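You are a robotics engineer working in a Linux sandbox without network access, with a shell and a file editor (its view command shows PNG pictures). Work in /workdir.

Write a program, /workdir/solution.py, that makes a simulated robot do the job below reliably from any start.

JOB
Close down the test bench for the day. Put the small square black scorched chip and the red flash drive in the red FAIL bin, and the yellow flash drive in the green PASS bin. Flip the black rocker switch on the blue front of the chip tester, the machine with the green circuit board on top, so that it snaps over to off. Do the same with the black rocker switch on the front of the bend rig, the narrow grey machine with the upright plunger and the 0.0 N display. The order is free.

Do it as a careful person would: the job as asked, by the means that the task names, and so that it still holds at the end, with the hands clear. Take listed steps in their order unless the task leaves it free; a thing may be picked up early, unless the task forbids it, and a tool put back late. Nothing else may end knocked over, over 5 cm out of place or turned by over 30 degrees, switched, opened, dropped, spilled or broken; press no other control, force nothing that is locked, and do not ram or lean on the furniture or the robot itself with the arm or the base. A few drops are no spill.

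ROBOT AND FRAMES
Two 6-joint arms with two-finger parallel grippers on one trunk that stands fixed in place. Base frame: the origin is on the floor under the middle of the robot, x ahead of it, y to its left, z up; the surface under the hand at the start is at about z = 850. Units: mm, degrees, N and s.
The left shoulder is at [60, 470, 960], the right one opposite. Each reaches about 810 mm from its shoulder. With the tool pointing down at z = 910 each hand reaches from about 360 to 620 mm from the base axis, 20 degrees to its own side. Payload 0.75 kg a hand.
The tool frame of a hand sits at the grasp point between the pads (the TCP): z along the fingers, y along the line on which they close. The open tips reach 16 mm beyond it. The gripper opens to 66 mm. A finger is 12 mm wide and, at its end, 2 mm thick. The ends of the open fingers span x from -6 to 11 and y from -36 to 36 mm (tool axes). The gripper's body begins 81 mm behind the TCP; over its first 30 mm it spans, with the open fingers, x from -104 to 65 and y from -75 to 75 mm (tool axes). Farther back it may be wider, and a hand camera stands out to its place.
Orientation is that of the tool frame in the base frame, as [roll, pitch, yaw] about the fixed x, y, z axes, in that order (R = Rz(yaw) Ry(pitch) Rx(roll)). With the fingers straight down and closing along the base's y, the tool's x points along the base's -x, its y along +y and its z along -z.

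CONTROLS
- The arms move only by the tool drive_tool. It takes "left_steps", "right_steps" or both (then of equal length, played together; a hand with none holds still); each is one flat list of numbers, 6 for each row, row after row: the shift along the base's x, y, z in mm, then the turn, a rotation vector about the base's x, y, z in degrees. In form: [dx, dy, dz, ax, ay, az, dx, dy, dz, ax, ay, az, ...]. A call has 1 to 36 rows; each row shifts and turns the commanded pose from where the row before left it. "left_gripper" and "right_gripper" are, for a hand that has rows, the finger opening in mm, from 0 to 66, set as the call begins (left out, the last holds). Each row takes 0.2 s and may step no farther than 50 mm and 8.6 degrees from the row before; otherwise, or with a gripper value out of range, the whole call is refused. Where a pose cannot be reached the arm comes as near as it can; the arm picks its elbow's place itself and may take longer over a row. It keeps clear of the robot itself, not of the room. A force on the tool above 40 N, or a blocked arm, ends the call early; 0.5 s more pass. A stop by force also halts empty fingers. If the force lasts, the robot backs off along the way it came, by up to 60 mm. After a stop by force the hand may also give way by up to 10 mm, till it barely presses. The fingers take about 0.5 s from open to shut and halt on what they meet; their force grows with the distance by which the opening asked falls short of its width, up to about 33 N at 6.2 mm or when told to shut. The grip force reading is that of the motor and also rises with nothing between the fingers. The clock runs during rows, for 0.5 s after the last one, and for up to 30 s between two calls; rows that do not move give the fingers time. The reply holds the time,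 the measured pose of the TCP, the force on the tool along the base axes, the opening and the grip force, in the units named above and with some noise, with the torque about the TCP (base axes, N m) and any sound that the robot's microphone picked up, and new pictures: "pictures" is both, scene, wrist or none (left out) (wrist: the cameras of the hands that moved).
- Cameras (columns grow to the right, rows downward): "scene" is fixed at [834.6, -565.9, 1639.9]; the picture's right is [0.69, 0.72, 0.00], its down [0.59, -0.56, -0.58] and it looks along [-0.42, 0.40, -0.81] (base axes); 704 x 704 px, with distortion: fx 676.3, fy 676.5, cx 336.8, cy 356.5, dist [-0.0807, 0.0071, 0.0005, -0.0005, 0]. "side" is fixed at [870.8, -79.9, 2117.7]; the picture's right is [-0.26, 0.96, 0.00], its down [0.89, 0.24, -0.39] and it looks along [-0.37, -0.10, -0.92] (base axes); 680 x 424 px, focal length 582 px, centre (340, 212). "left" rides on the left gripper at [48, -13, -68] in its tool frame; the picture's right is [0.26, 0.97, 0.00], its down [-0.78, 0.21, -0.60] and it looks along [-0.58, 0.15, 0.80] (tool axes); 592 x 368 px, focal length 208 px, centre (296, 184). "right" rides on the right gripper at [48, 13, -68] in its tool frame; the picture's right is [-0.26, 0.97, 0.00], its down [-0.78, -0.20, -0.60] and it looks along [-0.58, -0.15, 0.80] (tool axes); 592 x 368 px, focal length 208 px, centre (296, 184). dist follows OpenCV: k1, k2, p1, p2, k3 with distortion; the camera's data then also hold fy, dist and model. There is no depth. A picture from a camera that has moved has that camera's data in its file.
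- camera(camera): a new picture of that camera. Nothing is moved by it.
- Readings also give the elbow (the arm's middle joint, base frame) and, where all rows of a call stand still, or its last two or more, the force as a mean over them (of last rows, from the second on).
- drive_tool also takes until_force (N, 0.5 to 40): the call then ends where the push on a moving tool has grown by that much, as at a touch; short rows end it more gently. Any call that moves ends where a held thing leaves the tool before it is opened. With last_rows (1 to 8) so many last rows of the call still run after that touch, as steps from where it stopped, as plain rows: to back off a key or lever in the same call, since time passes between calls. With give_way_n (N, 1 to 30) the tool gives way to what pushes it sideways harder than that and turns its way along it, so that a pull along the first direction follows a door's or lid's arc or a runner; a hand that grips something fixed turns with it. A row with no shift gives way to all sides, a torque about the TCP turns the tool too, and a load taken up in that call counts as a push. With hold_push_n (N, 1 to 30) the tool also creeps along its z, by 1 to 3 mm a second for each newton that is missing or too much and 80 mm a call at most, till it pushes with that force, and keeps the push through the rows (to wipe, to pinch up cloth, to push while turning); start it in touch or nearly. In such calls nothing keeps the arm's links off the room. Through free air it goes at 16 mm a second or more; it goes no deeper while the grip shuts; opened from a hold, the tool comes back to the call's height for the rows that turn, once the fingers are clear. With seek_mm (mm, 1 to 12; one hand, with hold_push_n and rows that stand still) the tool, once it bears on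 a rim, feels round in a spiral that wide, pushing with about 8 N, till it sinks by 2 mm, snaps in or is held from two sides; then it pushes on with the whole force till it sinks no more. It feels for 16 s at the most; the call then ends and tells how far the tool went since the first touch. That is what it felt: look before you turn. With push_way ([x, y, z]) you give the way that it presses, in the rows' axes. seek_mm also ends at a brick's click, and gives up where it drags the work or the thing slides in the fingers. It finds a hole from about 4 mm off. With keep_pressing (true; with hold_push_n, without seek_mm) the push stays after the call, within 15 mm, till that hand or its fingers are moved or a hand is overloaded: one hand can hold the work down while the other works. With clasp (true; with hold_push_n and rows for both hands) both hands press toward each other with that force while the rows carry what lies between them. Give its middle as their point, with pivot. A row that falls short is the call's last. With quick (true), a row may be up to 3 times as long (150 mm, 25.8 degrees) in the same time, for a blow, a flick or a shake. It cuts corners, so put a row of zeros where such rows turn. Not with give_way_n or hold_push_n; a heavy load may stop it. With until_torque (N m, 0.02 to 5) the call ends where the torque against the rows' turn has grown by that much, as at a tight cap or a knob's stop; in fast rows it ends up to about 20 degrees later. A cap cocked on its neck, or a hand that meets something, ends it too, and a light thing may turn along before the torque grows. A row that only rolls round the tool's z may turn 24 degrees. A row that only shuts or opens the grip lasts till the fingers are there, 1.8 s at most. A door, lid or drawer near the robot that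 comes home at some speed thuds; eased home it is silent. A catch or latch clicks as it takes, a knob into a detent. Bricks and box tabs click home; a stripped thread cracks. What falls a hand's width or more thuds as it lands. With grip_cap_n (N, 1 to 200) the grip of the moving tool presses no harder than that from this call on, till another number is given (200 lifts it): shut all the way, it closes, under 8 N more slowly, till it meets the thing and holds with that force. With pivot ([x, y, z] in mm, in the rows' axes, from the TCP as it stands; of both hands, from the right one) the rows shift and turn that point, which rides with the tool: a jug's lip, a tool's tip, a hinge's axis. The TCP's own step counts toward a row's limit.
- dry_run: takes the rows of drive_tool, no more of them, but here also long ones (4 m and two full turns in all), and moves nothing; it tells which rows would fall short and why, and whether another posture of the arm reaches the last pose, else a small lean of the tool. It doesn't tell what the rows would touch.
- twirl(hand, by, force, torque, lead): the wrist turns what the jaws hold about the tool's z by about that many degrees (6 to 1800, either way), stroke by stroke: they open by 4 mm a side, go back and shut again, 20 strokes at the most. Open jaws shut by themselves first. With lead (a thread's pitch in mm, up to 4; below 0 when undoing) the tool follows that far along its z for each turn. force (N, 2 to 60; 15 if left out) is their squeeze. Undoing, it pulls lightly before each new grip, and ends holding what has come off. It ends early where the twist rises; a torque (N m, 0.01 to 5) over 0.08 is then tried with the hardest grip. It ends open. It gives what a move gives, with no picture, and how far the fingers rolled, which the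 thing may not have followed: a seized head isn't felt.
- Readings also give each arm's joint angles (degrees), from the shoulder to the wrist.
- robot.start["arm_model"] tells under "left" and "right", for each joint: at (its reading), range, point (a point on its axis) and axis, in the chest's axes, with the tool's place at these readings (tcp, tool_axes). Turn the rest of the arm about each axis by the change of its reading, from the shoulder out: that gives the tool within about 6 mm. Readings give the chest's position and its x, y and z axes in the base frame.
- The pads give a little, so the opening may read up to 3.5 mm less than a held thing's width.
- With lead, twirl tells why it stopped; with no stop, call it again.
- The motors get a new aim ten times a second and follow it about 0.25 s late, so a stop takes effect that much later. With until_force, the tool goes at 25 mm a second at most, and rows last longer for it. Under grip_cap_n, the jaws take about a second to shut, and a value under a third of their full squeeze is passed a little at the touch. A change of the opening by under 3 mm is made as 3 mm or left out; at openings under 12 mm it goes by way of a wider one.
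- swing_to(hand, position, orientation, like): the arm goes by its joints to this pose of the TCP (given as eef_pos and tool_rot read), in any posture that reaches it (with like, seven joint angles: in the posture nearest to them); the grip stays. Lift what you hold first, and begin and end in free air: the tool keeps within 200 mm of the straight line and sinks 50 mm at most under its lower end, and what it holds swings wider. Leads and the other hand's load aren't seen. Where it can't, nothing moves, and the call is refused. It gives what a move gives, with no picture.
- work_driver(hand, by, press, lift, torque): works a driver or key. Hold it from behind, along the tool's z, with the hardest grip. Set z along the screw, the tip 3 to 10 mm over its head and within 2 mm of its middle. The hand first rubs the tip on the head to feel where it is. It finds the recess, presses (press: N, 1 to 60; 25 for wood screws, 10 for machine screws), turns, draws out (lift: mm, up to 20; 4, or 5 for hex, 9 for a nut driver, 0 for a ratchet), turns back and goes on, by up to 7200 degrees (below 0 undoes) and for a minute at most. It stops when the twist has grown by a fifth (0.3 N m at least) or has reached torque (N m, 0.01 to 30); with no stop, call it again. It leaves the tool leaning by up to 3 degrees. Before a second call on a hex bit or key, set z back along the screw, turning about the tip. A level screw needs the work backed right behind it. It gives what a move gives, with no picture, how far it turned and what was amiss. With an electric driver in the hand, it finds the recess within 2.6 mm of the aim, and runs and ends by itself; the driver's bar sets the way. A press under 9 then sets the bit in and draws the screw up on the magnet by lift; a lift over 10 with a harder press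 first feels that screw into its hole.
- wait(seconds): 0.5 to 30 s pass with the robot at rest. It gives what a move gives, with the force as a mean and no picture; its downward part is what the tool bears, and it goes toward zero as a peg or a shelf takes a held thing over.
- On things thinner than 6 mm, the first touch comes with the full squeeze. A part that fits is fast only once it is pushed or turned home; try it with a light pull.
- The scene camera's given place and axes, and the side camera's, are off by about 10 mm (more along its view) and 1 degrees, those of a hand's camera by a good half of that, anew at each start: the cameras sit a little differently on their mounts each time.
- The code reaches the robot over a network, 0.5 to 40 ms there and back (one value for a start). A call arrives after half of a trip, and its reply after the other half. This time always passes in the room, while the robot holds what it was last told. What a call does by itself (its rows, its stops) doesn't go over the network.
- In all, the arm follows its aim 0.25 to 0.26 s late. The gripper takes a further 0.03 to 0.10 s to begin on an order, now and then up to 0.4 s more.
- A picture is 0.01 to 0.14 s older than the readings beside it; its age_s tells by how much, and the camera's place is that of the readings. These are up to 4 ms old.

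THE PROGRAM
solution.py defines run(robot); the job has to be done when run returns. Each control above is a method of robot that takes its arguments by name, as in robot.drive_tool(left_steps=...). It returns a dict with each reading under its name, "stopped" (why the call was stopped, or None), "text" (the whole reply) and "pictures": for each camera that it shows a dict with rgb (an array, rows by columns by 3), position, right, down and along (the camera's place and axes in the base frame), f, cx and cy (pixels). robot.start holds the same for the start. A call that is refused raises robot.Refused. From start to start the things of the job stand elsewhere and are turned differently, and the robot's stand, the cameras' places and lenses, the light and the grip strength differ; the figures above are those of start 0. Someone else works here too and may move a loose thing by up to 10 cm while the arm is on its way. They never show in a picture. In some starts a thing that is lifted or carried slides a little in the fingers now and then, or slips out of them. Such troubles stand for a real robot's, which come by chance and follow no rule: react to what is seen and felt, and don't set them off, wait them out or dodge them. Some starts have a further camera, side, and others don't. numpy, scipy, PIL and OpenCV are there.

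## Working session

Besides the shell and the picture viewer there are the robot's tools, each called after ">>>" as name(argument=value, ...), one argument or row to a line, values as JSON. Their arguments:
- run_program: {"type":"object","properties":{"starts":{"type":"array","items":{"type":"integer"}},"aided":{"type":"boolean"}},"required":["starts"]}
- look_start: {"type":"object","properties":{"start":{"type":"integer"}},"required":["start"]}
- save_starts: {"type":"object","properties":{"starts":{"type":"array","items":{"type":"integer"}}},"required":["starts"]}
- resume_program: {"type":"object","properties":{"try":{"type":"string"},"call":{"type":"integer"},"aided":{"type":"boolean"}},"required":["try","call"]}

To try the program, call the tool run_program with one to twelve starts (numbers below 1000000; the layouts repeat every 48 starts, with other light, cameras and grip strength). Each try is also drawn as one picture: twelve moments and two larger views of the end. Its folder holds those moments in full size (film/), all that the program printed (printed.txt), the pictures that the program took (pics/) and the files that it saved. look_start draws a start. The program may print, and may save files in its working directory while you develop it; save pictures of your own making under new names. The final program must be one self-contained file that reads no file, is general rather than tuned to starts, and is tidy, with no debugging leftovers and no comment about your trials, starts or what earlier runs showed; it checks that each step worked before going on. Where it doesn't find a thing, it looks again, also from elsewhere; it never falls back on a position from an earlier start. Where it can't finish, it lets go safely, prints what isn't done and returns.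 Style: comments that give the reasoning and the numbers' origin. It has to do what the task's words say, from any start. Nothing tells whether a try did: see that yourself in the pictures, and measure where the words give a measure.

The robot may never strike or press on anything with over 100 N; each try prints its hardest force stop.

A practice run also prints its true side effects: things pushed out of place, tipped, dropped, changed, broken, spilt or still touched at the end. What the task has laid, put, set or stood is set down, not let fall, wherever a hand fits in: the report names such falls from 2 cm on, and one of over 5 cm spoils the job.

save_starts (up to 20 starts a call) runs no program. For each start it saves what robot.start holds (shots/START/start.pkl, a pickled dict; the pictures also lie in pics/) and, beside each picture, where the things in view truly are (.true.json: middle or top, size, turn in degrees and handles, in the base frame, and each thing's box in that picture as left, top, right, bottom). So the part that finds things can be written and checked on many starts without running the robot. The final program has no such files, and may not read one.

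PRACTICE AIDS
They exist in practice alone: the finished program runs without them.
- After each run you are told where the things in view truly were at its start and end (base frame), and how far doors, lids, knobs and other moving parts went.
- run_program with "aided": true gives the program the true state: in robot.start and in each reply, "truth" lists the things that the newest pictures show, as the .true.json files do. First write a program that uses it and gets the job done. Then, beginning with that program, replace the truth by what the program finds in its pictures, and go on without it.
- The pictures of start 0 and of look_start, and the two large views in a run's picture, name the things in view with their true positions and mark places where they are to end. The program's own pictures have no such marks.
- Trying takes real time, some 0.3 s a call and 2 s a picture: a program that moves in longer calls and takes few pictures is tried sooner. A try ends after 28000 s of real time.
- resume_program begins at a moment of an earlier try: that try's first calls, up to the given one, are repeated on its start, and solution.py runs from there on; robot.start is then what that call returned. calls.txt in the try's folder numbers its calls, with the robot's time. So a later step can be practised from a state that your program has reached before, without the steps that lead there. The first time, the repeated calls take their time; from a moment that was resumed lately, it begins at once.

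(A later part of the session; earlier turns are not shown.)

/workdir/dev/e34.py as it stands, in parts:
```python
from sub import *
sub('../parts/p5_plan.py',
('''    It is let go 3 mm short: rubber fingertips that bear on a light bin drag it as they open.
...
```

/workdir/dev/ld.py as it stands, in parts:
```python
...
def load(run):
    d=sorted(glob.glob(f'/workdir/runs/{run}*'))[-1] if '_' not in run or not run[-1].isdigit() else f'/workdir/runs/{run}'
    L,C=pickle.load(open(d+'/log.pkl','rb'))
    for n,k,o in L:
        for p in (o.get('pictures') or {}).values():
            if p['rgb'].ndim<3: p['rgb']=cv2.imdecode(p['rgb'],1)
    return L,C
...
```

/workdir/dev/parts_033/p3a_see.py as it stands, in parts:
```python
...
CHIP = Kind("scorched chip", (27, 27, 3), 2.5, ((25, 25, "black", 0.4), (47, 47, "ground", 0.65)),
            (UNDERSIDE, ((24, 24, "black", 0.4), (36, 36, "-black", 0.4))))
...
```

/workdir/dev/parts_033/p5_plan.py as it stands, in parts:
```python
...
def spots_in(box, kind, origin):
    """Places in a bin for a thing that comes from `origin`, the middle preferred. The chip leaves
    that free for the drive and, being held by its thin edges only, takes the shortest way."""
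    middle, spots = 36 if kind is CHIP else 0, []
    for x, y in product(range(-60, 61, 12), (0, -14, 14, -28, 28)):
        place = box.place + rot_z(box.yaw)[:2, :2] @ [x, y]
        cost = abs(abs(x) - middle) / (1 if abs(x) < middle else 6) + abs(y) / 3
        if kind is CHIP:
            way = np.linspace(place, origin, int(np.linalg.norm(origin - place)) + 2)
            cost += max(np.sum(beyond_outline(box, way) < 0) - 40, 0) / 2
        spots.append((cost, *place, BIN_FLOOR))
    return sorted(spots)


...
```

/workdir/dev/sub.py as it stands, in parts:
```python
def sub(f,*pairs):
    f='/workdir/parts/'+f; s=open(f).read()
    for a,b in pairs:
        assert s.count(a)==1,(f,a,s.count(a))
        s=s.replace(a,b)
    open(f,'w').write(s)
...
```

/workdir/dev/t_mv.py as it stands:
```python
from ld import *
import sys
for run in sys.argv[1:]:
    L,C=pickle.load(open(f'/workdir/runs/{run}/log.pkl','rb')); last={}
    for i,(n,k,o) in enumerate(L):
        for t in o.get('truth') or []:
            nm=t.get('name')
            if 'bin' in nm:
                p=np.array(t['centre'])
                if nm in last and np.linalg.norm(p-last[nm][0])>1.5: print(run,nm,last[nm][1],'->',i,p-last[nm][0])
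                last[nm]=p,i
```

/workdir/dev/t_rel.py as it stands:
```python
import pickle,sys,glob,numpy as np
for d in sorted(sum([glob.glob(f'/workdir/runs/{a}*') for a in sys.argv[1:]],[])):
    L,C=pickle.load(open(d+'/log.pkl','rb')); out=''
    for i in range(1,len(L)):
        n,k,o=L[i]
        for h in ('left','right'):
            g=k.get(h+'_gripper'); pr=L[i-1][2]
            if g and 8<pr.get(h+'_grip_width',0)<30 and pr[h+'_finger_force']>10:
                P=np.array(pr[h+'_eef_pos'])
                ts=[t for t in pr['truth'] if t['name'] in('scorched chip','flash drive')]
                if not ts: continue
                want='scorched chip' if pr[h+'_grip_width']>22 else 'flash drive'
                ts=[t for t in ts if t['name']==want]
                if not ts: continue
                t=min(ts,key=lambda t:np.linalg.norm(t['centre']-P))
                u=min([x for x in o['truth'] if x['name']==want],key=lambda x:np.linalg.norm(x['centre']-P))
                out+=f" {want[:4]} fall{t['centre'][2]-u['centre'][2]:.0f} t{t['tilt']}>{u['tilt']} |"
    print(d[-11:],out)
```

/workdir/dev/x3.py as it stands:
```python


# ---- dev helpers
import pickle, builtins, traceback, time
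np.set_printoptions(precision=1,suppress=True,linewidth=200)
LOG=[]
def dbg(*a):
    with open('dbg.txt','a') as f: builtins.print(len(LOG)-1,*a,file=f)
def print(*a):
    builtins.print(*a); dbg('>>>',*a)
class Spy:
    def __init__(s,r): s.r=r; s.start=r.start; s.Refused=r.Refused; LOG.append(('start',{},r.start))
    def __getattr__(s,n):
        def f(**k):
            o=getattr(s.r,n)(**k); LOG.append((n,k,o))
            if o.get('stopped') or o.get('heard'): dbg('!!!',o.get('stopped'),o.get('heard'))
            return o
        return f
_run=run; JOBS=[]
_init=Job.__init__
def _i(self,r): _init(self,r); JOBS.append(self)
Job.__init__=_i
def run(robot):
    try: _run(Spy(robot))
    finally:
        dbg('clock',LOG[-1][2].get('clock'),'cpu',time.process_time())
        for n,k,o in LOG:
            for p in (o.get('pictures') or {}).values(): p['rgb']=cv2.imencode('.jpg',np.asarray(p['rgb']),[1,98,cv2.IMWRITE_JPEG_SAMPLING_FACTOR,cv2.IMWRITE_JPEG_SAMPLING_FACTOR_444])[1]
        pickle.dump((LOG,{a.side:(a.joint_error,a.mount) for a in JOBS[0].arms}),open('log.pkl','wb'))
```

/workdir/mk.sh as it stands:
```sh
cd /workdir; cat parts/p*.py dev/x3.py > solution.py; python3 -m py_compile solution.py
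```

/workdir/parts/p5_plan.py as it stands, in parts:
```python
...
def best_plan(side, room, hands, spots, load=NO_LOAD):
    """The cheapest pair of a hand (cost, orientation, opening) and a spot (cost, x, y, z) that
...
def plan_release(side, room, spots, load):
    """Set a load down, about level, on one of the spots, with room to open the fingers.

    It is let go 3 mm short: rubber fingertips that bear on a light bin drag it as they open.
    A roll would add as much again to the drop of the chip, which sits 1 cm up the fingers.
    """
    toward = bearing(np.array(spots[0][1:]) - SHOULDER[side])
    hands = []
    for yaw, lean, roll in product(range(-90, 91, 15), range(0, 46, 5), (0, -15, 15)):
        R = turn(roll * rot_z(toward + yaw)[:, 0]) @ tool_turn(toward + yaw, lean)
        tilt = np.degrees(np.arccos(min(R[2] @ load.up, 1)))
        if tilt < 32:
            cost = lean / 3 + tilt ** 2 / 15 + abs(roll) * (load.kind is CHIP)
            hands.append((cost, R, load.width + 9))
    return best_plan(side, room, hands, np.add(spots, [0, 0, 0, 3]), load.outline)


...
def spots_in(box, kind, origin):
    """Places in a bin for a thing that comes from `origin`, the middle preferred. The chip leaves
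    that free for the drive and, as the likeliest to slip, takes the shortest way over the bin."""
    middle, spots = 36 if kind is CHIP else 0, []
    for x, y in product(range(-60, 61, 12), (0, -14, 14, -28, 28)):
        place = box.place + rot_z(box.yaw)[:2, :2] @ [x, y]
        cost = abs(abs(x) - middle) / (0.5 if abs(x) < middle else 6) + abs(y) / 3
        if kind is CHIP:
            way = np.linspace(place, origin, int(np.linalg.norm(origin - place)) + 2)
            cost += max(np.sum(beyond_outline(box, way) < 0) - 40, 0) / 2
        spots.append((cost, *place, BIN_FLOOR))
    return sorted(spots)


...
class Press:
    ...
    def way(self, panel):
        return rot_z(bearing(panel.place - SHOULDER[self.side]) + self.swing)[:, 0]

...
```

```bash
cd /workdir/dev && python3 t_seq.py 'range(40)' | cut -d'|' -f1,2 | paste - -
```

```text
 0 R2>46 (-35,0) g11 t5 | R7>8 (12,-0) g16 t0 sep37 	 1 R10>51 (-33,-0) g11 t10 | R7>15 (12,-0) g16 t0 sep36 
 2 L1>50 (36,-0) g9 t0 | L5>13 (-12,-0) g16 t0 sep35 	 3 L29~>50 (-36,0) g10 t10 | R28>29 (13,1) g16 t15 sep29 
 4 L20>60 (-36,-0) g16 t16 | L1>40 (-12,4) g14 t15 sep15 	 5 L65>54 (36,0) g16 t18 | L5>17 (-12,0) g15 t0 sep32 
 6 R60>52 (-33,0) g10 t10 | R0>12 (12,0) g16 t0 sep33 	 7 R3>45 (-35,-0) g11 t5 | R7>13 (12,0) g16 t0 sep33 
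 8 R6>44 (-33,0) g11 t10 | R3>11 (12,0) g16 t0 sep32 	 9 L3>45 (36,0) g9 t0 | L2>14 (-12,0) g17 t0 sep38 
10 L2>45 (-36,-0) g9 t0 | L1>9 (12,0) g17 t0 sep38 	11 R3>49 (37,-0) g10 t5 | R6>9 (0,-0) g16 t0 sep27 
12 R4>45 (36,0) g9 t0 | R1>13 (-12,-0) g16 t0 sep34 	13 L2>48 (36,-0) g9 t0 | L4>16 (-0,0) g16 t0 sep24 
14 L3>47 (36,0) g9 t0 | L3>12 (-12,-0) g16 t0 sep34 	15 R9>51 (33,0) g10 t10 | R2>15 (-12,0) g16 t0 sep33 
16 R41>52 (36,14) g16 t16 | R4>11 (-12,-0) g16 t0 sep37 	17 R5>39 (47,0) g10 t5 | R24>9 (-14,-0) g17 t9 sep37 
18 R4>44 (-36,0) g10 t0 | R2>14 (12,-0) g17 t0 sep38 	19 R7>49 (-33,-0) g12 t10 | R5>9 (12,0) g16 t0 sep36 
20 L1>42 (-36,0) g10 t0 | L5>9 (12,0) g16 t0 sep38 	21 R22>36 (-35,0) g11 t5 | R7>12 (12,-0) g16 t0 sep33 
22 L104~>53 (-49,0) g8 t5 | L2~>12 (0,-0) g17 t10 sep31 	23 R17>60 (-36,14) g16 t16 | R3>11 (12,0) g16 t0 sep38 
24 R34>62 (24,14) g15 t10 | R7>18 (-11,1) g16 t5 sep14 	25 L3>45 (-36,0) g9 t0 | L15>20 (-3,0) g17 t15 sep10 
26 L2>45 (36,0) g9 t0 | L0>9 (-12,0) g17 t0 sep38 	27 R1>45 (-36,-0) g9 t0 | R2>13 (12,-0) g16 t0 sep35 
28 R3>42 (36,0) g10 t0 | R5>10 (-12,0) g16 t0 sep38 	29 L1>54 (36,0) g9 t0 | L3>11 (-12,0) g16 t0 sep38 
30 R8>44 (33,-0) g10 t10 | R7>13 (-12,-0) g16 t0 sep36 	31 L27>69 (-36,-0) g7 t10 | L2>58 (-0,1) g15 t16 sep27 
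32 R7>39 (-33,-0) g12 t10 | R6>16 (13,1) g15 t5 sep30 	33 R16>40 (-35,0) g11 t5 | R3>13 (12,0) g17 t0 sep37 
34 R3>51 (-35,-0) g10 t5 | R6>6 (12,0) g17 t0 sep37 	35 L0>48 (36,-0) g9 t0 | L11>22 (4,0) g18 t15 sep9 
36 L1>45 (36,0) g9 t0 | L6>15 (-12,0) g16 t0 sep38 	37 R2>39 (35,-0) g11 t5 | R6>13 (-12,-0) g17 t0 sep37 
38 R51>62 (-36,14) g7 t5 | R31>31 (13,-1) g17 t15 sep20 	39 L1>46 (36,0) g16 t15 | L7>10 (-12,0) g16 t0 sep38 
```

```bash
cd /workdir/dev && python3 - <<'E'
from sub import *
sub('p5_plan.py',("middle, spots = 36 if kind is CHIP else 0, []","middle, spots = 30 if kind is CHIP else 0, []"),("range(-60, 61, 12), (0, -14","range(-60, 61, 15), (0, -14"))
E
python3 t_seq.py 'range(40)'
```

```text
 0 R2>38 (-30,14) g19 t15 | R7>9 (15,0) g16 t0 sep36 | R4>18 (-1,-1) g15 t5 | 3s
 1 R10>51 (-30,-13) g18 t16 | R7>16 (15,-0) g16 t0 sep34 | R5>15 (1,1) g16 t5 | 5s
 2 L1>44 (30,-14) g18 t15 | L5>15 (-15,0) g16 t0 sep37 | L2>10 (0,0) g17 t0 | 4s
 3 L29~>43 (-30,-15) g20 t16 | R28>31 (-1,1) g17 t15 sep23 | L1>9 (0,0) g16 t0 | 6s
 4 L20>56 (-30,-0) g18 t16 | L1>40 (-15,4) g14 t15 sep6 | L2>19 (1,-1) g15 t5 | 8s
 5 L65>50 (30,0) g19 t18 | L5>18 (-15,0) g15 t0 sep30 | L43>26 (1,1) g16 t15 | 5s
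 6 R60>49 (-30,-13) g20 t16 | R0>13 (15,0) g16 t0 sep28 | R4>51 (1,4) g13 t15 | 5s
 7 R3>48 (-44,-0) g9 t5 | R7>11 (0,0) g16 t0 sep30 | R3>56 (11,-0) g14 t20 | 4s
 8 R6>44 (-30,-13) g21 t16 | R3>12 (15,-0) g16 t0 sep26 | R7>80 (1,4) g13 t21 | 4s
 9 L3>44 (30,-14) g17 t15 | L2>14 (-15,0) g17 t0 sep35 | L2>8 (0,0) g17 t0 | 3s
10 L2>37 (-30,-0) g21 t15 | L1>10 (15,0) g17 t0 sep35 | L32>28 (4,0) g19 t20 | 2s
11 R3>41 (30,-13) g18 t16 | R6>11 (-15,-0) g16 t0 sep35 | R10>26 (-12,0) g16 t10 | 3s
12 R4>45 (45,0) g9 t0 | R1>11 (0,0) g16 t0 sep31 | R6>10 (-0,0) g16 t0 | 3s
13 L2>39 (-30,-14) g19 t15 | L4>13 (15,0) g16 t0 sep37 | L2>12 (0,0) g17 t0 | 3s
14 L3>44 (45,0) g9 t0 | L3>10 (-0,0) g16 t0 sep32 | L1>12 (0,0) g16 t0 | 3s
15 R9>51 (27,0) g10 t10 | R2>16 (-15,0) g16 t0 sep30 | R4>31 (-12,-0) g14 t10 | 4s
16 R41>50 (30,14) g10 t0 | R4>12 (-15,-0) g16 t0 sep34 | R17>23 (18,0) g17 t15 | 4s
17 R5>41 (44,0) g10 t5 | R24>9 (-17,-0) g17 t9 sep37 | R1>10 (0,0) g16 t0 | 2s
18 R4>43 (-30,-14) g18 t15 | R2>14 (15,-0) g17 t0 sep35 | R2>10 (0,0) g16 t0 | 3s
19 R7>45 (-30,13) g19 t16 | R5>10 (15,-0) g16 t0 sep35 | R1>38 (14,2) g13 t10 | 4s
20 L1>37 (-30,-0) g18 t15 | L5>10 (15,-0) g16 t0 sep35 | L3>8 (-0,-0) g17 t0 | 2s
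21 R22>38 (-44,-0) g10 t5 | R7>10 (-0,-0) g16 t0 sep30 | R1>98 (-1,4) g12 t25 | 3s
22 L104~>51 (-30,1) g21 t16 | L2~>16 (15,-0) g17 t10 sep27 | L7>13 (1,-1) g16 t5 | 5s
23 R17>53 (-15,14) g18 t5 | R3>24 (1,2) g14 t10 sep10 | R3>5 (0,0) g17 t0 | 4s
24 R34>49 (30,14) g12 t10 | R7>12 (-15,-0) g17 t0 sep35 | R83~>18 (15,-0) g17 t10 | 4s
25 L3>45 (-30,-0) g9 t0 | L15>20 (-3,0) g17 t15 sep4 | L3>8 (0,0) g16 t0 | 4s
26 L2>40 (30,-0) g20 t15 | L0>10 (-15,0) g17 t0 sep35 | L6>11 (0,-0) g17 t0 | 2s
27 R1>42 (-30,0) g19 t15 | R2>14 (15,-0) g16 t0 sep32 | R3>16 (-1,1) g16 t5 | 3s
28 R3>36 (30,0) g21 t15 | R5>11 (-15,-0) g16 t0 sep35 | R4>134 (-13,-3) g9 t30 | 2s
29 L1>48 (30,-0) g20 t15 | L3>11 (-15,0) g16 t0 sep35 | L4>10 (0,0) g17 t0 | 2s
30 R8>44 (42,-0) g10 t10 | R7>11 (0,0) g16 t0 sep33 | R16~>37 (-0,-1) g15 t16 | 4s
31 L27>74 (-30,-0) g7 t10 | L2>64 (-27,2) g10 t15 sep-9 | L2>14 (0,-1) g15 t5 | 9s
32 R7>41 (-27,-0) g12 t10 | R6>17 (16,1) g15 t5 sep28 | R5>52 (-15,4) g14 t15 | 4s
33 R16>43 (-44,0) g10 t5 | R3>11 (0,0) g17 t0 sep34 | R17>73 (-15,-14) g7 t5 | 4s
34 R3>47 (-30,-1) g21 t16 | R6>7 (15,0) g17 t0 sep36 | R0>14 (0,1) g15 t5 | 3s
35 L0>40 (30,0) g18 t15 | L11>22 (4,0) g18 t15 sep3 | L7>7 (0,0) g17 t0 | 3s
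36 L1>41 (30,14) g18 t15 | L6>16 (-15,0) g16 t0 sep37 | L0>9 (0,0) g16 t0 | 4s
37 R2>42 (44,-0) g9 t5 | R6>11 (-0,0) g17 t0 sep34 | R6>13 (-15,-0) g17 t0 | 4s
38 R51>49 (-30,14) g11 t10 | R31>31 (-1,-1) g16 t15 sep23 | L5>11 (0,0) g16 t0 | 6s
39 L1>39 (30,0) g21 t15 | L7>10 (-15,0) g16 t0 sep35 | L7>8 (0,0) g16 t0 | 3s
```

```bash
cd /workdir/dev && cp parts_033/p5_plan.py ../parts/ && python3 - <<'E'
from sub import *
sub('p5_plan.py',
('''    It is let go 3 mm short: rubber fingertips that bear on a light bin drag it as they open.
    """''','''    It is let go 3 mm short: rubber fingertips that bear on a light bin drag it as they open.
    The chip, which sits 1 cm up the fingers as it is, is let go only 1 mm short.
    """'''),
('''    return best_plan(side, room, hands, np.add(spots, [0, 0, 0, 3]), load.outline)
''','''    short = 1 if load.kind is CHIP else 3
    return best_plan(side, room, hands, np.add(spots, [0, 0, 0, short]), load.outline)
'''),
('''    that free for the drive and, being held by its thin edges only, takes the shortest way."""''',
 '''    that free for the drive and, as the likeliest to slip, takes the shortest way over the bin."""'''))
E
cat ../parts/p1_core.py ../parts/p2_calib.py
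```

```text
"""Close down the test bench: sort a chip and two flash drives into bins, switch two machines off.

The arms' readings are some degrees off, so each arm first calibrates itself from a few pictures
of the bench and of its own fingers. After that, every thing is looked at again from close by,
right before the hand touches it, and again afterwards to check the result.
Units are mm, degrees and N. A pose is a pair (position, rotation matrix) in the base frame.
"""
import re
from contextlib import contextmanager
from dataclasses import dataclass, replace
from functools import cached_property
from itertools import combinations, product

import cv2
import numpy as np
from scipy.optimize import least_squares, minimize
from scipy.spatial.transform import Rotation

BENCH = 850.0  # height of the bench top, as given with the job
UP = np.array([0.0, 0.0, 1.0])


# ---------------------------------------------------------------- geometry

def turn(vector):
    """Rotation matrix of a rotation vector in degrees."""
    return Rotation.from_rotvec(vector, degrees=True).as_matrix()


def turn_between(start, end):
    """Rotation vector, about the base axes, that takes one orientation to another."""
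    return Rotation.from_matrix(end @ start.T).as_rotvec(degrees=True)


def rot_z(angle):
    c, s = np.cos(np.radians(angle)), np.sin(np.radians(angle))
    return np.array([[c, -s, 0], [s, c, 0], [0, 0, 1]])


def rot_y(angle):
    c, s = np.cos(np.radians(angle)), np.sin(np.radians(angle))
    return np.array([[c, 0, s], [0, 1, 0], [-s, 0, c]])


def bearing(vector):
    return np.degrees(np.arctan2(vector[1], vector[0]))


def tool_turn(yaw, lean=0.0, toward=None):
    """Fingers down, the camera looking out along `yaw`, the tips swung by `lean` to `toward`."""
    toward = yaw if toward is None else toward
    return rot_z(toward) @ rot_y(-lean) @ rot_z(yaw - toward) @ rot_y(180)


def given_camera(picture):
    """The camera pose that comes with a picture; its axes are rounded, so square them up."""
    u, _, v = np.linalg.svd(np.array([picture[k] for k in ("right", "down", "along")], float).T)
    return np.array(picture["position"], float), u @ v


def pixels(points, camera, lens):
    """Array coordinates of points in a picture; what lies behind the lens lands far outside."""
    local = (points - camera[0]) @ camera[1]
    depth = np.maximum(local[..., 2], 1e-3)
    x, y = local[..., 0] / depth, local[..., 1] / depth
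    if lens.get("dist") is not None:
        k1, k2, p1, p2, k3 = lens["dist"]
        r = np.minimum(x * x + y * y, 1.5)  # the polynomial folds back far outside the picture
        gain = 1 + r * (k1 + r * (k2 + r * k3))
        x, y = (x * gain + 2 * p1 * x * y + p2 * (r + 2 * x * x),
                y * gain + p1 * (r + 2 * y * y) + 2 * p2 * x * y)
    uv = np.stack([lens["f"] * x + lens["cx"], lens.get("fy", lens["f"]) * y + lens["cy"]], -1)
    return np.clip(uv - 0.5, -3e3, 3e3)


def lookup(image, uv):
    """Bilinear values at a 2-D array of array coordinates; zero outside the image."""
    return cv2.remap(image, uv.astype(np.float32), None, cv2.INTER_LINEAR)


def level_grid(low, high, step, z):
    """Points of a level rectangle: rows run along x, columns along y."""
    x, y = np.meshgrid(np.arange(low[0], high[0], step), np.arange(low[1], high[1], step),
                       indexing="ij")
    return np.dstack([x, y, np.full_like(x, z)])


def ramp(value, low, high):
    return np.clip((value - low) / (high - low), 0, 1).astype(np.float32)


def blur(image, sigma):
    return cv2.GaussianBlur(image, (0, 0), sigma)


# ---------------------------------------------------------------- the arm's build

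# Link lengths from robot.start["arm_model"]. Joints here: waist, shoulder, elbow, forearm roll,
# wrist pitch, wrist roll, all zero with the arm pointing straight up.
SHOULDER = {"left": np.array([60.0, 470.0, 960.0]), "right": np.array([60.0, -470.0, 960.0])}
JOINT_SIGN = {"left": np.array([-1, 1, 1, -1, 1, -1]), "right": np.ones(6)}
UPPER_ARM = np.array([59.55, 0.0, 300.0])
FOREARM = 300.0
HAND = 199.7
UPPER_LENGTH = np.linalg.norm(UPPER_ARM)
STRETCHED = UPPER_LENGTH + FOREARM  # shoulder to wrist with a straight elbow
OPEN = 66.0

# A finger in the tool frame, y counted outward from its pad, measured in the hand cameras'
# pictures. Its three straight outline edges (inner, tip, outer) each run with the finger on the
# same side; hull and root enclose all of it.
TIP = np.array([2.5, 0.0, 16.0])
FINGER_EDGES = np.array([[[-3.9, 0.45, 14.9], [-26.0, 6.4, -46.1]],
                         [[7.2, 0.35, 16.2], [-2.4, 0.25, 16.0]],
                         [[15.8, 22.3, -31.1], [6.2, 2.45, 14.9]]])
FINGER_HULL = np.array([[-3, 0, 16], [8, 0, 16], [7, 3, 16], [-27, 5, -48], [27, 5, -49],
                        [17, 25, -31], [19, 33, -39], [20, 33, -47], [-22, 34, -44]])
FINGER_ROOT = np.array(list(product((-30, 25), (4, 27), (-50, -72))))


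def forward(side, q):
    R = rot_z(q[0]) @ rot_y(q[1])
    elbow = SHOULDER[side] + R @ UPPER_ARM
    R = R @ rot_y(q[2])
    wrist = elbow + FOREARM * R[:, 2]
    R = R @ rot_z(q[3]) @ rot_y(q[4]) @ rot_z(q[5])
    return wrist + HAND * R[:, 2], R


def stretch(side, pose):
    """How far the wrist is from the shoulder."""
    return np.linalg.norm(pose[0] - HAND * pose[1][:, 2] - SHOULDER[side])


def inverse(side, pose):
    """Joints for a pose, elbow up and forearm not flipped; a straight arm where it is too far."""
    w = pose[0] - HAND * pose[1][:, 2] - SHOULDER[side]
    d = min(np.linalg.norm(w), STRETCHED - 1e-3)
    crank = np.degrees(np.arctan2(UPPER_ARM[0], UPPER_ARM[2]))
    lift = np.arccos((UPPER_LENGTH ** 2 + d * d - FOREARM ** 2) / (2 * UPPER_LENGTH * d))
    bend = np.arccos((d * d - UPPER_LENGTH ** 2 - FOREARM ** 2) / (2 * UPPER_LENGTH * FOREARM))
    waist = bearing(w)
    shoulder = np.degrees(np.arctan2(np.hypot(w[0], w[1]), w[2]) - lift) - crank
    elbow = np.degrees(bend) + crank
    M = (rot_z(waist) @ rot_y(shoulder + elbow)).T @ pose[1]
    roll = (bearing(M[:, 2]) + 90) % 180 - 90
    M = rot_z(roll).T @ M
    pitch = np.degrees(np.arctan2(M[0, 2], M[2, 2]))
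    return np.array([waist, shoulder, elbow, roll, pitch, bearing((rot_y(pitch).T @ M)[:, 0])])


def on_fingers(points, opening):
    """Points of one finger, placed on both fingers of a gripper with this opening."""
    points = points + [0, opening / 2, 0]
    return np.array([points * [1, -1, 1], points])


@dataclass
class Reading:
    """What one reply says about one arm."""
    side: str
    joints: np.ndarray
    pose: tuple
    opening: float
    picture: dict

    @classmethod
    def of(cls, side, reply):
        joints = np.delete(reply[side + "_joint angles"], 2) * JOINT_SIGN[side]  # third is a dummy
        R = Rotation.from_euler("xyz", reply[side + "_tool_rot"], degrees=True).as_matrix()
        return cls(side, joints, (np.array(reply[side + "_eef_pos"], float), R),
                   reply[side + "_grip_width"], (reply.get("pictures") or {}).get(side))

    def true_pose(self, joint_error):
        """The read pose, which is finer than the read joints, moved by the joints' errors."""
        p0, R0 = forward(self.side, self.joints)
        p1, R1 = forward(self.side, self.joints + joint_error)
        return self.pose[0] + p1 - p0, R1 @ R0.T @ self.pose[1]


def mounted(tool, mount):
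    """Pose of a camera that sits at `mount` in the frame of the tool."""
    return tool[0] + tool[1] @ mount[0], tool[1] @ mount[1]


def nudged(pose, change):
    return pose[0] + change[:3], turn(change[3:]) @ pose[1]


# ---------------------------------------------------------------- pictures

class View:
    """A picture, the pose of its camera, and which of its pixels the fingers leave free."""

    def __init__(self, picture, camera=None, free=None, mat=None, hand=None):
        self.lens, self.hand = picture, hand
        self.rgb = np.asarray(picture["rgb"], np.float32)
        self.camera = camera or given_camera(picture)
        self.free = np.ones(self.rgb.shape[:2], np.float32) if free is None else free
        self.mat = mat  # the colour of the bench mat in this camera, if it is known already

    @cached_property
    def shades(self):
        return shade(blur(self.rgb, 0.6))

    @cached_property
    def classes(self):
        return colour_classes(self.rgb, mat_colour([self]) if self.mat is None else self.mat)

    def sample(self, image, points):
        """Values of `image` at a grid of points, and whether the picture shows each point."""
        uv = pixels(points, self.camera, self.lens)
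        return lookup(image, uv), lookup(self.free, uv) > 0.99

    def grain(self, points):
        """Length on a level surface that one pixel covers there."""
        ray = points - self.camera[0]
        return (ray ** 2).sum(-1) / np.maximum(-ray[..., 2], 1) / self.lens["f"]

    def since(self, earlier):
        """Only what has changed before a fixed camera, and 12 pixels round it. Once it is
        blurred, the noise stays below 6 levels; twice that is a change."""
        changed = np.abs(blur(self.rgb - earlier.rgb, 1.0)).max(axis=2) > 12
        free = cv2.dilate(changed.astype(np.float32), np.ones((25, 25), np.uint8))
        return View(self.lens, free=free, mat=mat_colour([self]))


def hand_view(reading, joint_error, mount, mat=None, load=None):
    """View through a hand camera; the fingers, their load and four pixels round them are masked."""
    free = np.ones(reading.picture["rgb"].shape[:2], np.uint8)
    parts = [*on_fingers(FINGER_HULL, reading.opening), *on_fingers(FINGER_ROOT, reading.opening)]
    if load:
        parts.append(np.vstack([load.outline, load.outline + load.kind.size[2] * load.up]))
    for part in parts:
        outline = cv2.convexHull(pixels(part, mount, reading.picture).round().astype(np.int32))
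        cv2.fillConvexPoly(free, outline, 0)
        cv2.polylines(free, [outline], True, 0, 8)
    camera = mounted(reading.true_pose(joint_error), mount)
    return View(reading.picture, camera, free.astype(np.float32), mat, reading.side)


# ---------------------------------------------------------------- self-calibration

def fit_mount(readings, mount):
    """Where the camera truly sits on the hand, from the outline of the fingers.

    All readings have one opening, so the fingers stay dark in every picture while the room
    behind them changes: a bright percentile of the stack leaves a clean silhouette.
    """
    lens, opening = readings[0].picture, readings[0].opening
    green = np.percentile([r.picture["rgb"][..., 1] for r in readings], 75, axis=0)
    light = blur(np.log(green + 20).astype(np.float32), 0.7)
    spans = [np.linspace(0.06, 1, 14), np.linspace(0.25, 0.75, 4), np.linspace(0.08, 1, 10)]

    def edge_points(ahead):
        points = [a + (s + ahead) * (b - a) for (a, b), span in zip(FINGER_EDGES, spans)
                  for s in span]
        return on_fingers(np.array(points), opening).reshape(-1, 3)

    points = edge_points(0)
    way = pixels(edge_points(0.01), mount, lens) - pixels(points, mount, lens)
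    outward = way[:, ::-1] * [-1, 1] / np.linalg.norm(way, axis=1)[:, None]
    outward[:len(points) // 2] *= -1  # the mirrored finger

    # The mount is off by about 5 mm: try every shift within three times that.
    shifts = np.array(list(product(np.arange(-15, 15.1, 1.25), repeat=3)))
    uv = pixels(points - shifts[:, None], mount, lens)
    soft = blur(light, 1.3)
    inner, outer = lookup(soft, uv - 3 * outward), lookup(soft, uv + 3 * outward)
    rise = np.where((inner > 0) & (outer > 0), np.clip(outer - inner, -0.4, 0.4), 0)
    change = np.r_[shifts[rise.mean(1).argmax()], 0, 0, 0]

    for reach in (6, 4, 3):
        uv = pixels(points, nudged(mount, change), lens)
        across = np.arange(-reach, reach + 0.1, 0.25)
        line = uv[:, None] + across[:, None] * outward[:, None]
        inner = lookup(light, line - 0.75 * outward[:, None])
        outer = lookup(light, line + 0.75 * outward[:, None])
        rise = np.where((inner > 0) & (outer > 0), outer - inner, 0)
        edge, good = line[np.arange(len(uv)), rise.argmax(1)], rise.max(1) > 0.12

        def misfit(x):
            off = ((pixels(points, nudged(mount, x), lens) - edge) * outward).sum(1)
            return np.r_[off[good] / 0.5, x / [6, 6, 6, 0.4, 0.4, 0.4]]

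        change = least_squares(misfit, change, loss="cauchy").x
    fitting = np.sum(np.abs(misfit(change)[:-6]) < 2)
    return nudged(mount, change) if fitting > 0.6 * len(points) else None


PATCH = 16  # cells from the middle of a compared patch to its edge


def print_map(view, grid):
    """The bench as it looks, and where it is seen well enough for sharp detail to be compared."""
    image, shown = view.sample(view.rgb, grid)
    usable = (shown & (view.grain(grid) < 3.0)).astype(np.uint8)
    return blur(image, 1.0), cv2.erode(usable, np.ones((2 * PATCH + 1,) * 2), borderValue=0)


def mottle_map(view, grid):
    """The faint mottling of the bare mat: finer than shadows and glare, coarser than the noise."""
    light, shown = view.sample(view.shades.mean(2), grid)
    bare = (view.sample(view.classes["mat"], grid)[0] > 0.7) & shown & (view.grain(grid) < 3.0)
    bare = cv2.erode(bare.astype(np.float32), np.ones((7, 7)))
    fine, coarse = (blur(light * bare, s) / np.maximum(blur(bare, s), 1e-3) for s in (1.0, 4.0))
    usable = cv2.blur(bare, (2 * PATCH + 1,) * 2, borderType=cv2.BORDER_CONSTANT) > 0.6
    return np.clip(fine - coarse, -0.015, 0.015) * bare, usable.astype(np.uint8)


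# What there is to compare: its map, cell size, height, least correlation, fewest matches in two
# pictures, and their scatter in mm. Boards, 2 mm thick, give the best matches where they lie.
TEXTURES = ((print_map, 1.0, BENCH + 2.3, 0.8, 12, 0.7), (mottle_map, 2.0, BENCH, 0.45, 6, 1.5))


def find_patches(first, second, mask, reach, least, fewest):
    """Rows of (row, column in one map, row, column in another) that show the same spot."""
    mask = cv2.copyMakeBorder(mask[PATCH:-PATCH, PATCH:-PATCH], *[PATCH] * 4, cv2.BORDER_CONSTANT)
    grey = first.mean(2) if first.ndim == 3 else first
    corners = cv2.goodFeaturesToTrack(grey, 50, 0.01, 14, blockSize=9, mask=mask)
    pairs = []
    for col, row in [] if corners is None else corners[:, 0].astype(int):
        patch = first[row - PATCH:row + PATCH + 1, col - PATCH:col + PATCH + 1]
        top, left = max(row - PATCH - reach, 0), max(col - PATCH - reach, 0)
        window = second[top:row + PATCH + reach + 1, left:col + PATCH + reach + 1]
        score = cv2.matchTemplate(window, patch, cv2.TM_CCOEFF_NORMED)
        i, j = np.unravel_index(score.argmax(), score.shape)
        if score[i, j] > least and 0 < i < score.shape[0] - 1 and 0 < j < score.shape[1] - 1:
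            fine = [0.5 * (lo - hi) / min(lo - 2 * mid + hi, -1e-6)  # top of a parabola
                    for lo, mid, hi in (score[i - 1:i + 2, j], score[i, j - 1:j + 2])]
            pairs.append([row, col, top + PATCH + i + fine[0], left + PATCH + j + fine[1]])
    if len(pairs) < fewest:
        return None
    # Tall things, shadows and the boards' repeating pattern do not follow one common warp.
    pairs = np.array(pairs)
    warp, agree = cv2.estimateAffine2D(pairs[:, :2].copy(), pairs[:, 2:].copy(),
                                       ransacReprojThreshold=2.0)
    return pairs[agree[:, 0] > 0] if warp is not None and agree.sum() >= fewest else None


def match_bench(views, centre, reach):
    """Camera rays to the same spots: (two views, their rays, the spots' height, their scatter).

    Each picture is unwarped onto the bench; a patch of one is then found again in another
    within `reach` mm, whatever the two camera poses were.
    """
    matches = []
    for unwarp, step, level, least, fewest, scatter in TEXTURES:
        grid = level_grid(centre - [260, 380], centre + [200, 380], step, level)
        maps = [unwarp(view, grid) for view in views]
        for a, b in combinations(range(len(views)), 2):
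            (first, usable_a), (second, usable_b) = maps[a], maps[b]
            pairs = find_patches(first, second, usable_a & usable_b, int(reach / step), least,
                                 fewest)
            if pairs is not None:
                rays = [(grid[0, 0] + step * np.c_[cells, np.zeros(len(cells))] - view.camera[0])
                        @ view.camera[1]
                        for view, cells in ((views[a], pairs[:, :2]), (views[b], pairs[:, 2:]))]
                matches.append(((a, b), rays, level, scatter))
    return matches


def fit_joint_errors(readings, mount, centre):
    """Constant errors of the six joints that make all pictures of the bench agree.

    Returns them with the number of matched spots that fit. The job puts the errors at a few
    degrees, mostly in the light wrist; each picture may also be off by a little play of its own.
    The waist's error stays unknown: it turns all that this arm sees and does alike.
    """
    spread = np.r_[0.01, 0.7, 1, 3, 2.5, 2.5, np.tile([0.7] * 3 + [0.15] * 3, len(readings))]
    x, fitting = np.zeros(len(spread)), 0
    views = [hand_view(reading, x[:6], mount) for reading in readings]

    def gaps(x):
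        cameras = [nudged(mounted(reading.true_pose(x[:6]), mount), play)
                   for reading, play in zip(readings, x[6:].reshape(-1, 6))]
        result = []
        for pair, both_rays, level, scatter in matches:
            spots = []
            for (origin, R), rays in zip([cameras[i] for i in pair], both_rays):
                rays = rays @ R.T
                spots.append(origin + rays * (level - origin[2]) / rays[:, 2:])
            result.append((spots[0] - spots[1])[:, :2] / scatter)
        return np.vstack(result)

    for reach in (40, 16, 8):
        for view, reading in zip(views, readings):
            view.camera = mounted(reading.true_pose(x[:6]), mount)
        matches = match_bench(views, centre, reach)
        if not matches:
            break
        for slack in (reach / 2, reach / 4, reach / 8):  # false matches count less and less
            weight = 1 / np.hypot(1, np.linalg.norm(gaps(x), axis=1, keepdims=True) / slack)
            x = least_squares(lambda x: np.r_[(weight * gaps(x)).ravel(), x / spread], x,
                              x_scale=spread, max_nfev=3).x
        fitting = int(np.sum(np.linalg.norm(gaps(x), axis=1) < 2))
    return x[:6], fitting
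```

```bash
cd /workdir/dev && cat ../parts/p3a_see.py ../parts/p3b_panel.py
```

```text
# ---------------------------------------------------------------- finding loose things

@dataclass(frozen=True)
class Kind:
    """A box-shaped thing, and the nested rectangles that it shows from above.

    A zone is (length, width, colour class, least share of that class), from the inside out;
    a minus before the class means anything else. Sizes are measured in unwarped pictures.
    """
    name: str
    size: tuple  # length, width, height
    step: float  # cell size that still resolves the zones
    zones: tuple
    overturned: tuple = ()  # other sets of zones, for how it may lie after a fall


def drive_kind(colour):
    """A pale label on a coloured body with plain back and sides; the size leaves out the plug."""
    around = (61, 35, "-" + colour, 0.45)
    return Kind(colour + " flash drive", (46, 19, 9), 1.5,
                ((33, 12, "pale", 0.3), (45, 19, colour, 0.25), around),
                tuple(((44, width, colour, 0.4), around) for width in (17, 8)))


def bin_kind(name, colour):
    return Kind(name, (160, 110, 50), 5.0,
                ((160, 110, colour, 0.45), (188, 138, "-" + colour, 0.6)))


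# A fallen chip may show its plain green underside, or lie among the small chips of a test board.
UNDERSIDE = ((26, 26, "leaf", 0.45), (42, 42, "-leaf", 0.4))
CHIP = Kind("scorched chip", (27, 27, 3), 2.5, ((25, 25, "black", 0.4), (47, 47, "ground", 0.65)),
            (UNDERSIDE, ((24, 24, "black", 0.4), (36, 36, "-black", 0.4))))
RED_DRIVE, YELLOW_DRIVE = drive_kind("red"), drive_kind("yellow")
FAIL_BIN, PASS_BIN = bin_kind("FAIL bin", "red"), bin_kind("PASS bin", "leaf")
DRIVES, BINS = (RED_DRIVE, YELLOW_DRIVE), (FAIL_BIN, PASS_BIN)
LABEL_ON_RED = ((33, 12, "pale", 0.3), (47, 27, "red", 0.5))  # the red drive in the red bin
BIN_FLOOR = BENCH + 3.0
# A whole thing scores 0.7 to 0.9, and what looks most like one (the end of a black handle) up to
# 0.65. Less will do to know a thing again near its last place, or to be worth a closer look.
CERTAIN, SURE, PLAUSIBLE = 0.68, 0.6, 0.42
MAT_COLOUR = np.array([60.0, 115.0, 98.0], np.float32)  # the bench mat under white light
WORK_AREA = (np.array([170.0, -850.0]), np.array([820.0, 850.0]))  # all that the arms can reach


@dataclass
class Found:
    kind: Kind
    place: np.ndarray  # middle of its footprint, x and y
    yaw: float  # direction of its length
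    score: float  # 1 for a whole, sharp outline
    floor: float = BENCH
    view: View = None
    within: Kind = None  # the bin that the same picture shows it in
    face_down: bool = False
    fresh: bool = False  # it has turned up where a fixed camera saw nothing like it before


def mat_colour(views):
    """The mat fills much of every wide picture, so it serves as the white balance."""
    samples = [view.sample(view.rgb, level_grid(*WORK_AREA, 8.0, BENCH)) for view in views]
    colours = np.vstack([colours[shown] for colours, shown in samples])
    r, g, b = colours.T
    teal = colours[(g > 1.25 * r) & (b > 0.7 * g) & (b < 1.12 * g) & (g > 30)]
    return np.median(teal, axis=0) if len(teal) > 50 else MAT_COLOUR


def surroundings(image):
    """Median, over a patch far larger than the chip, of an image that runs from 0 to 1."""
    small = (np.clip(cv2.resize(image, None, fx=0.25, fy=0.25), 0, 1) * 255).astype(np.uint8)
    return cv2.resize(cv2.medianBlur(small, 41), image.shape[::-1]) / 255


def colour_classes(rgb, mat):
    """Maps from 0 to 1 of how well each pixel fits each colour class."""
    gain = MAT_COLOUR / mat
    # Glare greys the mat, which is no colour cast: take over only part of the red ratio.
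    gain[0] = np.sqrt(gain[0] * gain[1] * gain[1] / gain[2])
    r, g, b = (blur(rgb, 0.6) * gain).transpose(2, 0, 1)
    bright = np.maximum(np.maximum(r, g), b) + 8  # 8 levels keep noise down in the dark
    vivid = (bright - 8 - np.minimum(np.minimum(r, g), b)) / bright
    green = (g - r) / bright
    blueness = (b - r) / np.maximum(g - r, 4)  # 0.7 on the mat, whatever the glare
    lit = np.maximum(surroundings(bright / 400) * 400, MAT_COLOUR[1])
    # Right under a lamp the mat is all but grey; its last tint of green still gives it away.
    glare = ramp(green, 0.02, 0.07) * ramp(bright / lit, 0.85, 1) * ramp(blueness, 1.4, 1.1)
    classes = {
        "red": ramp((r - g) / bright, 0.12, 0.32) * ramp((g - b) / bright, 0.25, 0.12),
        "yellow": ramp((g - b) / bright, 0.15, 0.38) * ramp(r / (g + 1), 0.75, 0.95),
        "leaf": ramp(green, 0.04, 0.12) * ramp(blueness, 0.58, 0.33),
        "mat": ramp(green, 0.08, 0.2) * ramp(np.abs(blueness - 0.7), 0.35, 0.2),
        "pale": ramp(vivid, 0.38, 0.2) * ramp(bright, 90, 130),
        # In glare the chip is as bright as the mat, but it stays the duller of the two.
        "black": ramp(vivid / (surroundings(vivid) + 0.02), 0.8, 0.45)
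        * ramp(bright / lit, 1.5, 1.1) * (1 - glare),
    }
    ground = np.max([classes[colour] for colour in ("mat", "red", "leaf")] + [glare], axis=0)
    return classes | {"ground": ground * (1 - classes["black"])}


def box_kernel(length, width, yaw, step, size):
    """Soft-edged mask of a turned rectangle, on a square grid of `size` cells."""
    x, y = np.meshgrid(*[(np.arange(size) - size // 2) * step] * 2, indexing="ij")
    c, s = np.cos(np.radians(yaw)), np.sin(np.radians(yaw))
    outside = np.maximum(np.abs(c * x + s * y) - length / 2, np.abs(c * y - s * x) - width / 2)
    return ramp(outside, step / 2, -step / 2)


def evidence(view, kind, colour, grid):
    """One colour class over a grid on the floor, for a thing this high; a half where unseen."""
    layers = []
    # Unwarped at the level of its foot, a bin smears away from the camera, and at the level of
    # its rim toward it; what both have in common is its exact footprint.
    for height in [kind.size[2]] + [0] * (kind in BINS):
        points = grid + height * UP
        layer, shown = view.sample(view.classes[colour.lstrip("-")], points)
        layers.append(np.where(shown & (view.grain(points) < 2.3 * kind.step), layer, 0.5))
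    layer = np.min(layers, axis=0).astype(np.float32)
    return 1 - layer if colour.startswith("-") else layer


def search_box(view, kind, zones, low, high, floor, step, yaws, avoid=()):
    """Best place and yaw of a thing. All zones must fit, so their scores multiply."""
    rim = int(np.hypot(*zones[-1][:2]) / 2 / step) + 1
    grid = level_grid(low - rim * step, high + (rim + 1) * step, step, floor)
    maps = [evidence(view, kind, zone[2], grid) for zone in zones]
    places = grid[rim:-rim, rim:-rim, :2]
    allowed = np.ones(places.shape[:2], np.float32)
    for place in avoid:
        allowed *= np.linalg.norm(places - place, axis=2) > kind.size[0]
    best = None
    for yaw in yaws:
        score, inner = allowed, 0
        for (length, width, _, least), layer in zip(zones, maps):
            box = box_kernel(length, width, yaw, step, 2 * rim + 1)
            share = cv2.matchTemplate(layer, (box - inner) / np.sum(box - inner), cv2.TM_CCORR)
            score, inner = score * ramp(share, least, 1), box
        cell = np.unravel_index(score.argmax(), score.shape)
        fit = float(score[cell]) ** (1 / len(zones))
        if best is None or fit > best.score:
            best = Found(kind, places[cell], yaw, fit, floor, view)
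    return best


def find_thing(view, kind, near=None, radius=0.0, floor=BENCH, zones=None, avoid=()):
    """The best fit for a thing in one view, within `radius` of `near` or anywhere in reach."""
    low, high = WORK_AREA if near is None else (near - radius, near + radius)
    zones, step = zones or kind.zones, kind.step
    yaws = np.arange(0, 90 if kind is CHIP else 180, 10.0)
    coarse = search_box(view, kind, zones, low, high, floor, step, yaws, avoid)
    if coarse.score == 0:
        return coarse
    return search_box(view, kind, zones, coarse.place - 1.5 * step, coarse.place + 1.5 * step,
                      floor, step / 5, coarse.yaw + np.arange(-9, 9.1, 1.0))


def seen_shift(thing, fit):
    """How far a new fit lies beside a thing. Along a low line of sight, a few mm of error in
    height look like a large shift, so only the part across that line counts."""
    shift = np.r_[fit.place - thing.place, 0]
    sight = np.r_[fit.place, fit.floor] - fit.view.camera[0]
    return (shift - sight * (shift @ sight) / (sight @ sight)) * [1, 1, 0]


def in_frame_of(thing, points):
    """Level coordinates of points along and across a thing."""
    return (points[..., :2] - thing.place) @ rot_z(thing.yaw)[:2, :2]


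def beyond_outline(thing, points):
    """How far points lie outside a thing's footprint; below zero inside it."""
    return np.max(np.abs(in_frame_of(thing, points)) - np.array(thing.kind.size[:2]) / 2, axis=-1)


def bin_is_there(view, box):
    """Whether the part of a bin that a close view shows is where it was measured before."""
    grid = level_grid(box.place - 130, box.place + 130, 3.0, BENCH)
    colour, beyond = evidence(view, box.kind, box.kind.zones[0][2], grid), beyond_outline(box, grid)
    seen = colour != 0.5
    inside, outside = colour[seen & (beyond < -8)], colour[seen & (beyond > 8) & (beyond < 25)]
    return len(inside) > 60 and inside.mean() > 0.65 and np.sum(outside) < 20 + 0.15 * len(outside)


def shows_floor(view, box, place):
    """Whether a place lies in a bin, and the line of sight to it passes inside the rim."""
    sight = view.camera[0] - np.r_[place, BIN_FLOOR]
    at_rim = place + sight[:2] * min((BENCH + box.kind.size[2] - BIN_FLOOR) / sight[2], 1)
    return beyond_outline(box, place) < -5 and beyond_outline(box, at_rim) < 0


def mat_share(view, points, unseen=1.0):
    """Share of some points on the bench that is bare mat."""
    mat, shown = view.sample(view.classes["mat"], points.reshape(1, -1, 3))
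    return np.mean(np.where(shown, mat, unseen))


# ---------------------------------------------------------------- finding the switches

@dataclass(frozen=True)
class Machine:
    """A front panel as a drawing, measured in pictures that were unwarped onto its plane.

    Each shape is (left, right, bottom, top, how far it stands out, colour), counted from the
    middle of the rocker; later ones cover earlier ones. Squares are drawn as discs, and a shape
    without a colour is left out of the comparison because its look changes.
    """
    name: str
    level: float  # the rocker's pivot above the bench
    display: tuple  # left, right, bottom, top of the lettering that goes out with the power
    shapes: tuple


INK, STEEL, MAT = (35, 36, 36), (135, 135, 135), (45, 85, 70)
TESTER = Machine("chip tester", 38.0, (-246, -180, 0, 20), (
    (-160, 37, -38, -32, 0, MAT), (-160, 37, -33, 47, 0, STEEL),
    (-160, 30.5, -27.5, 40.5, 0, (35, 55, 80)), (-150, -92, -22, 30, 0, None),  # the dial
    (-14, 14, 22.5, 27.5, 0, (110, 120, 135)), (-56, -32, -7.5, -2.5, 0, (110, 120, 135)),
    (-53.5, -34.5, 1.5, 20.5, 4, (50, 150, 75)), (-12.5, 12.5, -18.5, 18.5, 2, INK)))
RIG = Machine("bend rig", 33.0, (-141, -75, 1, 17), (
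    (-154, 29, -33, -25, 0, MAT), (-154, 29, -25, 37, 0, (175, 175, 170)),
    (-152, -64, -8, 26, 0, INK), (-149, -67, -5, 23, 0, (135, 150, 135)),
    (-142, -72, -1, 19, 0, None), (-13, 13, 22, 27, 0, (115, 115, 112)),
    (-52.5, -29.5, -0.5, 22.5, 1, (85, 90, 85)), (-50.5, -31.5, 1.5, 20.5, 3, (220, 220, 215)),
    (-12.5, 12.5, -18.5, 18.5, 2, INK)))


@dataclass
class Panel:
    machine: Machine
    place: np.ndarray  # middle of the rocker on the panel's face, x, y and z
    yaw: float  # direction into the panel
    score: float


def shade(rgb):
    """On a log scale, a change of light only adds a constant."""
    return np.log(np.asarray(rgb, np.float32) + 12)


def drawing(machine, step, left):
    """Points of a panel (into it, to the left, up) right of `left`, and their shades."""
    fine = 0.5
    u, z = np.meshgrid(np.arange(left, 40, fine), np.arange(-40, 50, fine))
    paint, known, out = np.zeros(u.shape + (3,), np.float32), np.zeros(u.shape), np.zeros(u.shape)
    for u0, u1, z0, z1, proud, colour in machine.shapes:
        du, dz = (2 * u - u0 - u1) / (u1 - u0), (2 * z - z0 - z1) / (z1 - z0)
        inside = (np.hypot(du, dz) if u1 - u0 == z1 - z0 else np.maximum(abs(du), abs(dz))) < 1
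        paint[inside], known[inside], out[inside] = shade(colour or 0), bool(colour), proud
    soft = blur(known, step / fine / 2)
    paint = blur(paint * known[..., None], step / fine / 2) / np.maximum(soft, 1e-3)[..., None]
    keep = np.zeros(u.shape, bool)
    keep[::int(step / fine), ::int(step / fine)] = True
    keep &= soft > 0.75
    return np.c_[-out[keep], -u[keep], z[keep]], paint[keep]


def likeness(views, points, paint):
    """How like the drawing each row of points looks: a correlation of shades for each view.

    A view counts by the share of the panel that it shows, and a glimpse alone scores low.
    """
    total, weight = 0, 0
    for view in views:
        seen, shown = view.sample(view.shades, points)
        w = shown[..., None] / np.maximum(3 * shown.sum(1), 1)[:, None, None]
        a, b = (x - (w * x).sum((1, 2), keepdims=True) for x in (seen, paint))
        ab, aa, bb = ((w * x).sum((1, 2)) for x in (a * b, a * a, b * b))
        share = shown.mean(1) ** 2
        total, weight = total + share * ab / np.sqrt((aa + 0.01) * (bb + 0.01)), weight + share
    return total / np.maximum(weight, 0.3 * len(views) ** 0.5)


def refine_panel(views, panel, step=3.0, left=-160.0, yaw_too=True):
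    """Shift, and unless told otherwise turn, a panel's drawing till it fits best."""
    points, paint = drawing(panel.machine, step, left)

    def moved(x):
        return panel.place + x[:3], panel.yaw + (x[3] / 2 if yaw_too else 0)

    def cost(x):
        place, yaw = moved(x)
        # The calibration gets heights right to about 3 mm; this keeps depth and height apart.
        doubt = 0.002 * ((place[2] - BENCH - panel.machine.level) / 3) ** 2
        return doubt - likeness(views, (place + points @ rot_z(yaw).T)[None], paint)[0]

    n = 4 if yaw_too else 3
    start = np.r_[np.zeros((1, n)), 2 * step * np.eye(n)]
    fit = minimize(cost, start[0], method="Nelder-Mead",
                   options={"initial_simplex": start, "xatol": 0.1, "fatol": 1e-4})
    return Panel(panel.machine, *moved(fit.x), -fit.fun)


def find_panel(views, machine, low=(560, -900), high=(900, 900)):
    """Search a machine's front, which faces the robot, between two corners on the bench."""
    points, paint = drawing(machine, 8.0, -160)
    places = level_grid(low, high, 8.0, BENCH + machine.level)
    score = np.array([likeness(views, row[:, None] + points, paint) for row in places])
    peaks = np.argwhere(score == cv2.dilate(score, np.ones((7, 7))))
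    peaks = sorted(map(tuple, peaks), key=lambda cell: -score[cell])[:3]
    tries = [refine_panel(views, Panel(machine, places[cell], 0.0, 0.0), 6.0) for cell in peaks]
    return refine_panel(views, max(tries, key=lambda panel: panel.score))


def on_panel(panel, u, z):
    """Points of a panel's face, u to the right of the rocker's middle and z above it."""
    return panel.place + np.stack([np.zeros_like(u), -u, z], -1) @ rot_z(panel.yaw).T


def lettering(view, panel):
    """Contrast of fine strokes on a machine's display, or None where it is mostly hidden."""
    u0, u1, z0, z1 = panel.machine.display
    points = on_panel(panel, *np.meshgrid(np.arange(u0, u1, 1.0), np.arange(z0, z1, 1.0)))
    light, shown = view.sample(view.shades[..., 1], points)
    whole = shown.all(axis=0)
    if whole.mean() < 0.6:
        return None
    # Letters change from column to column; the frame and glare hardly do.
    columns = blur(light[:, whole], 1.0)
    return float(np.median(np.std(columns - cv2.blur(columns, (15, 1)), axis=1)))
```

```bash
cd /workdir && sh mk.sh
```

```text
(no output)
```

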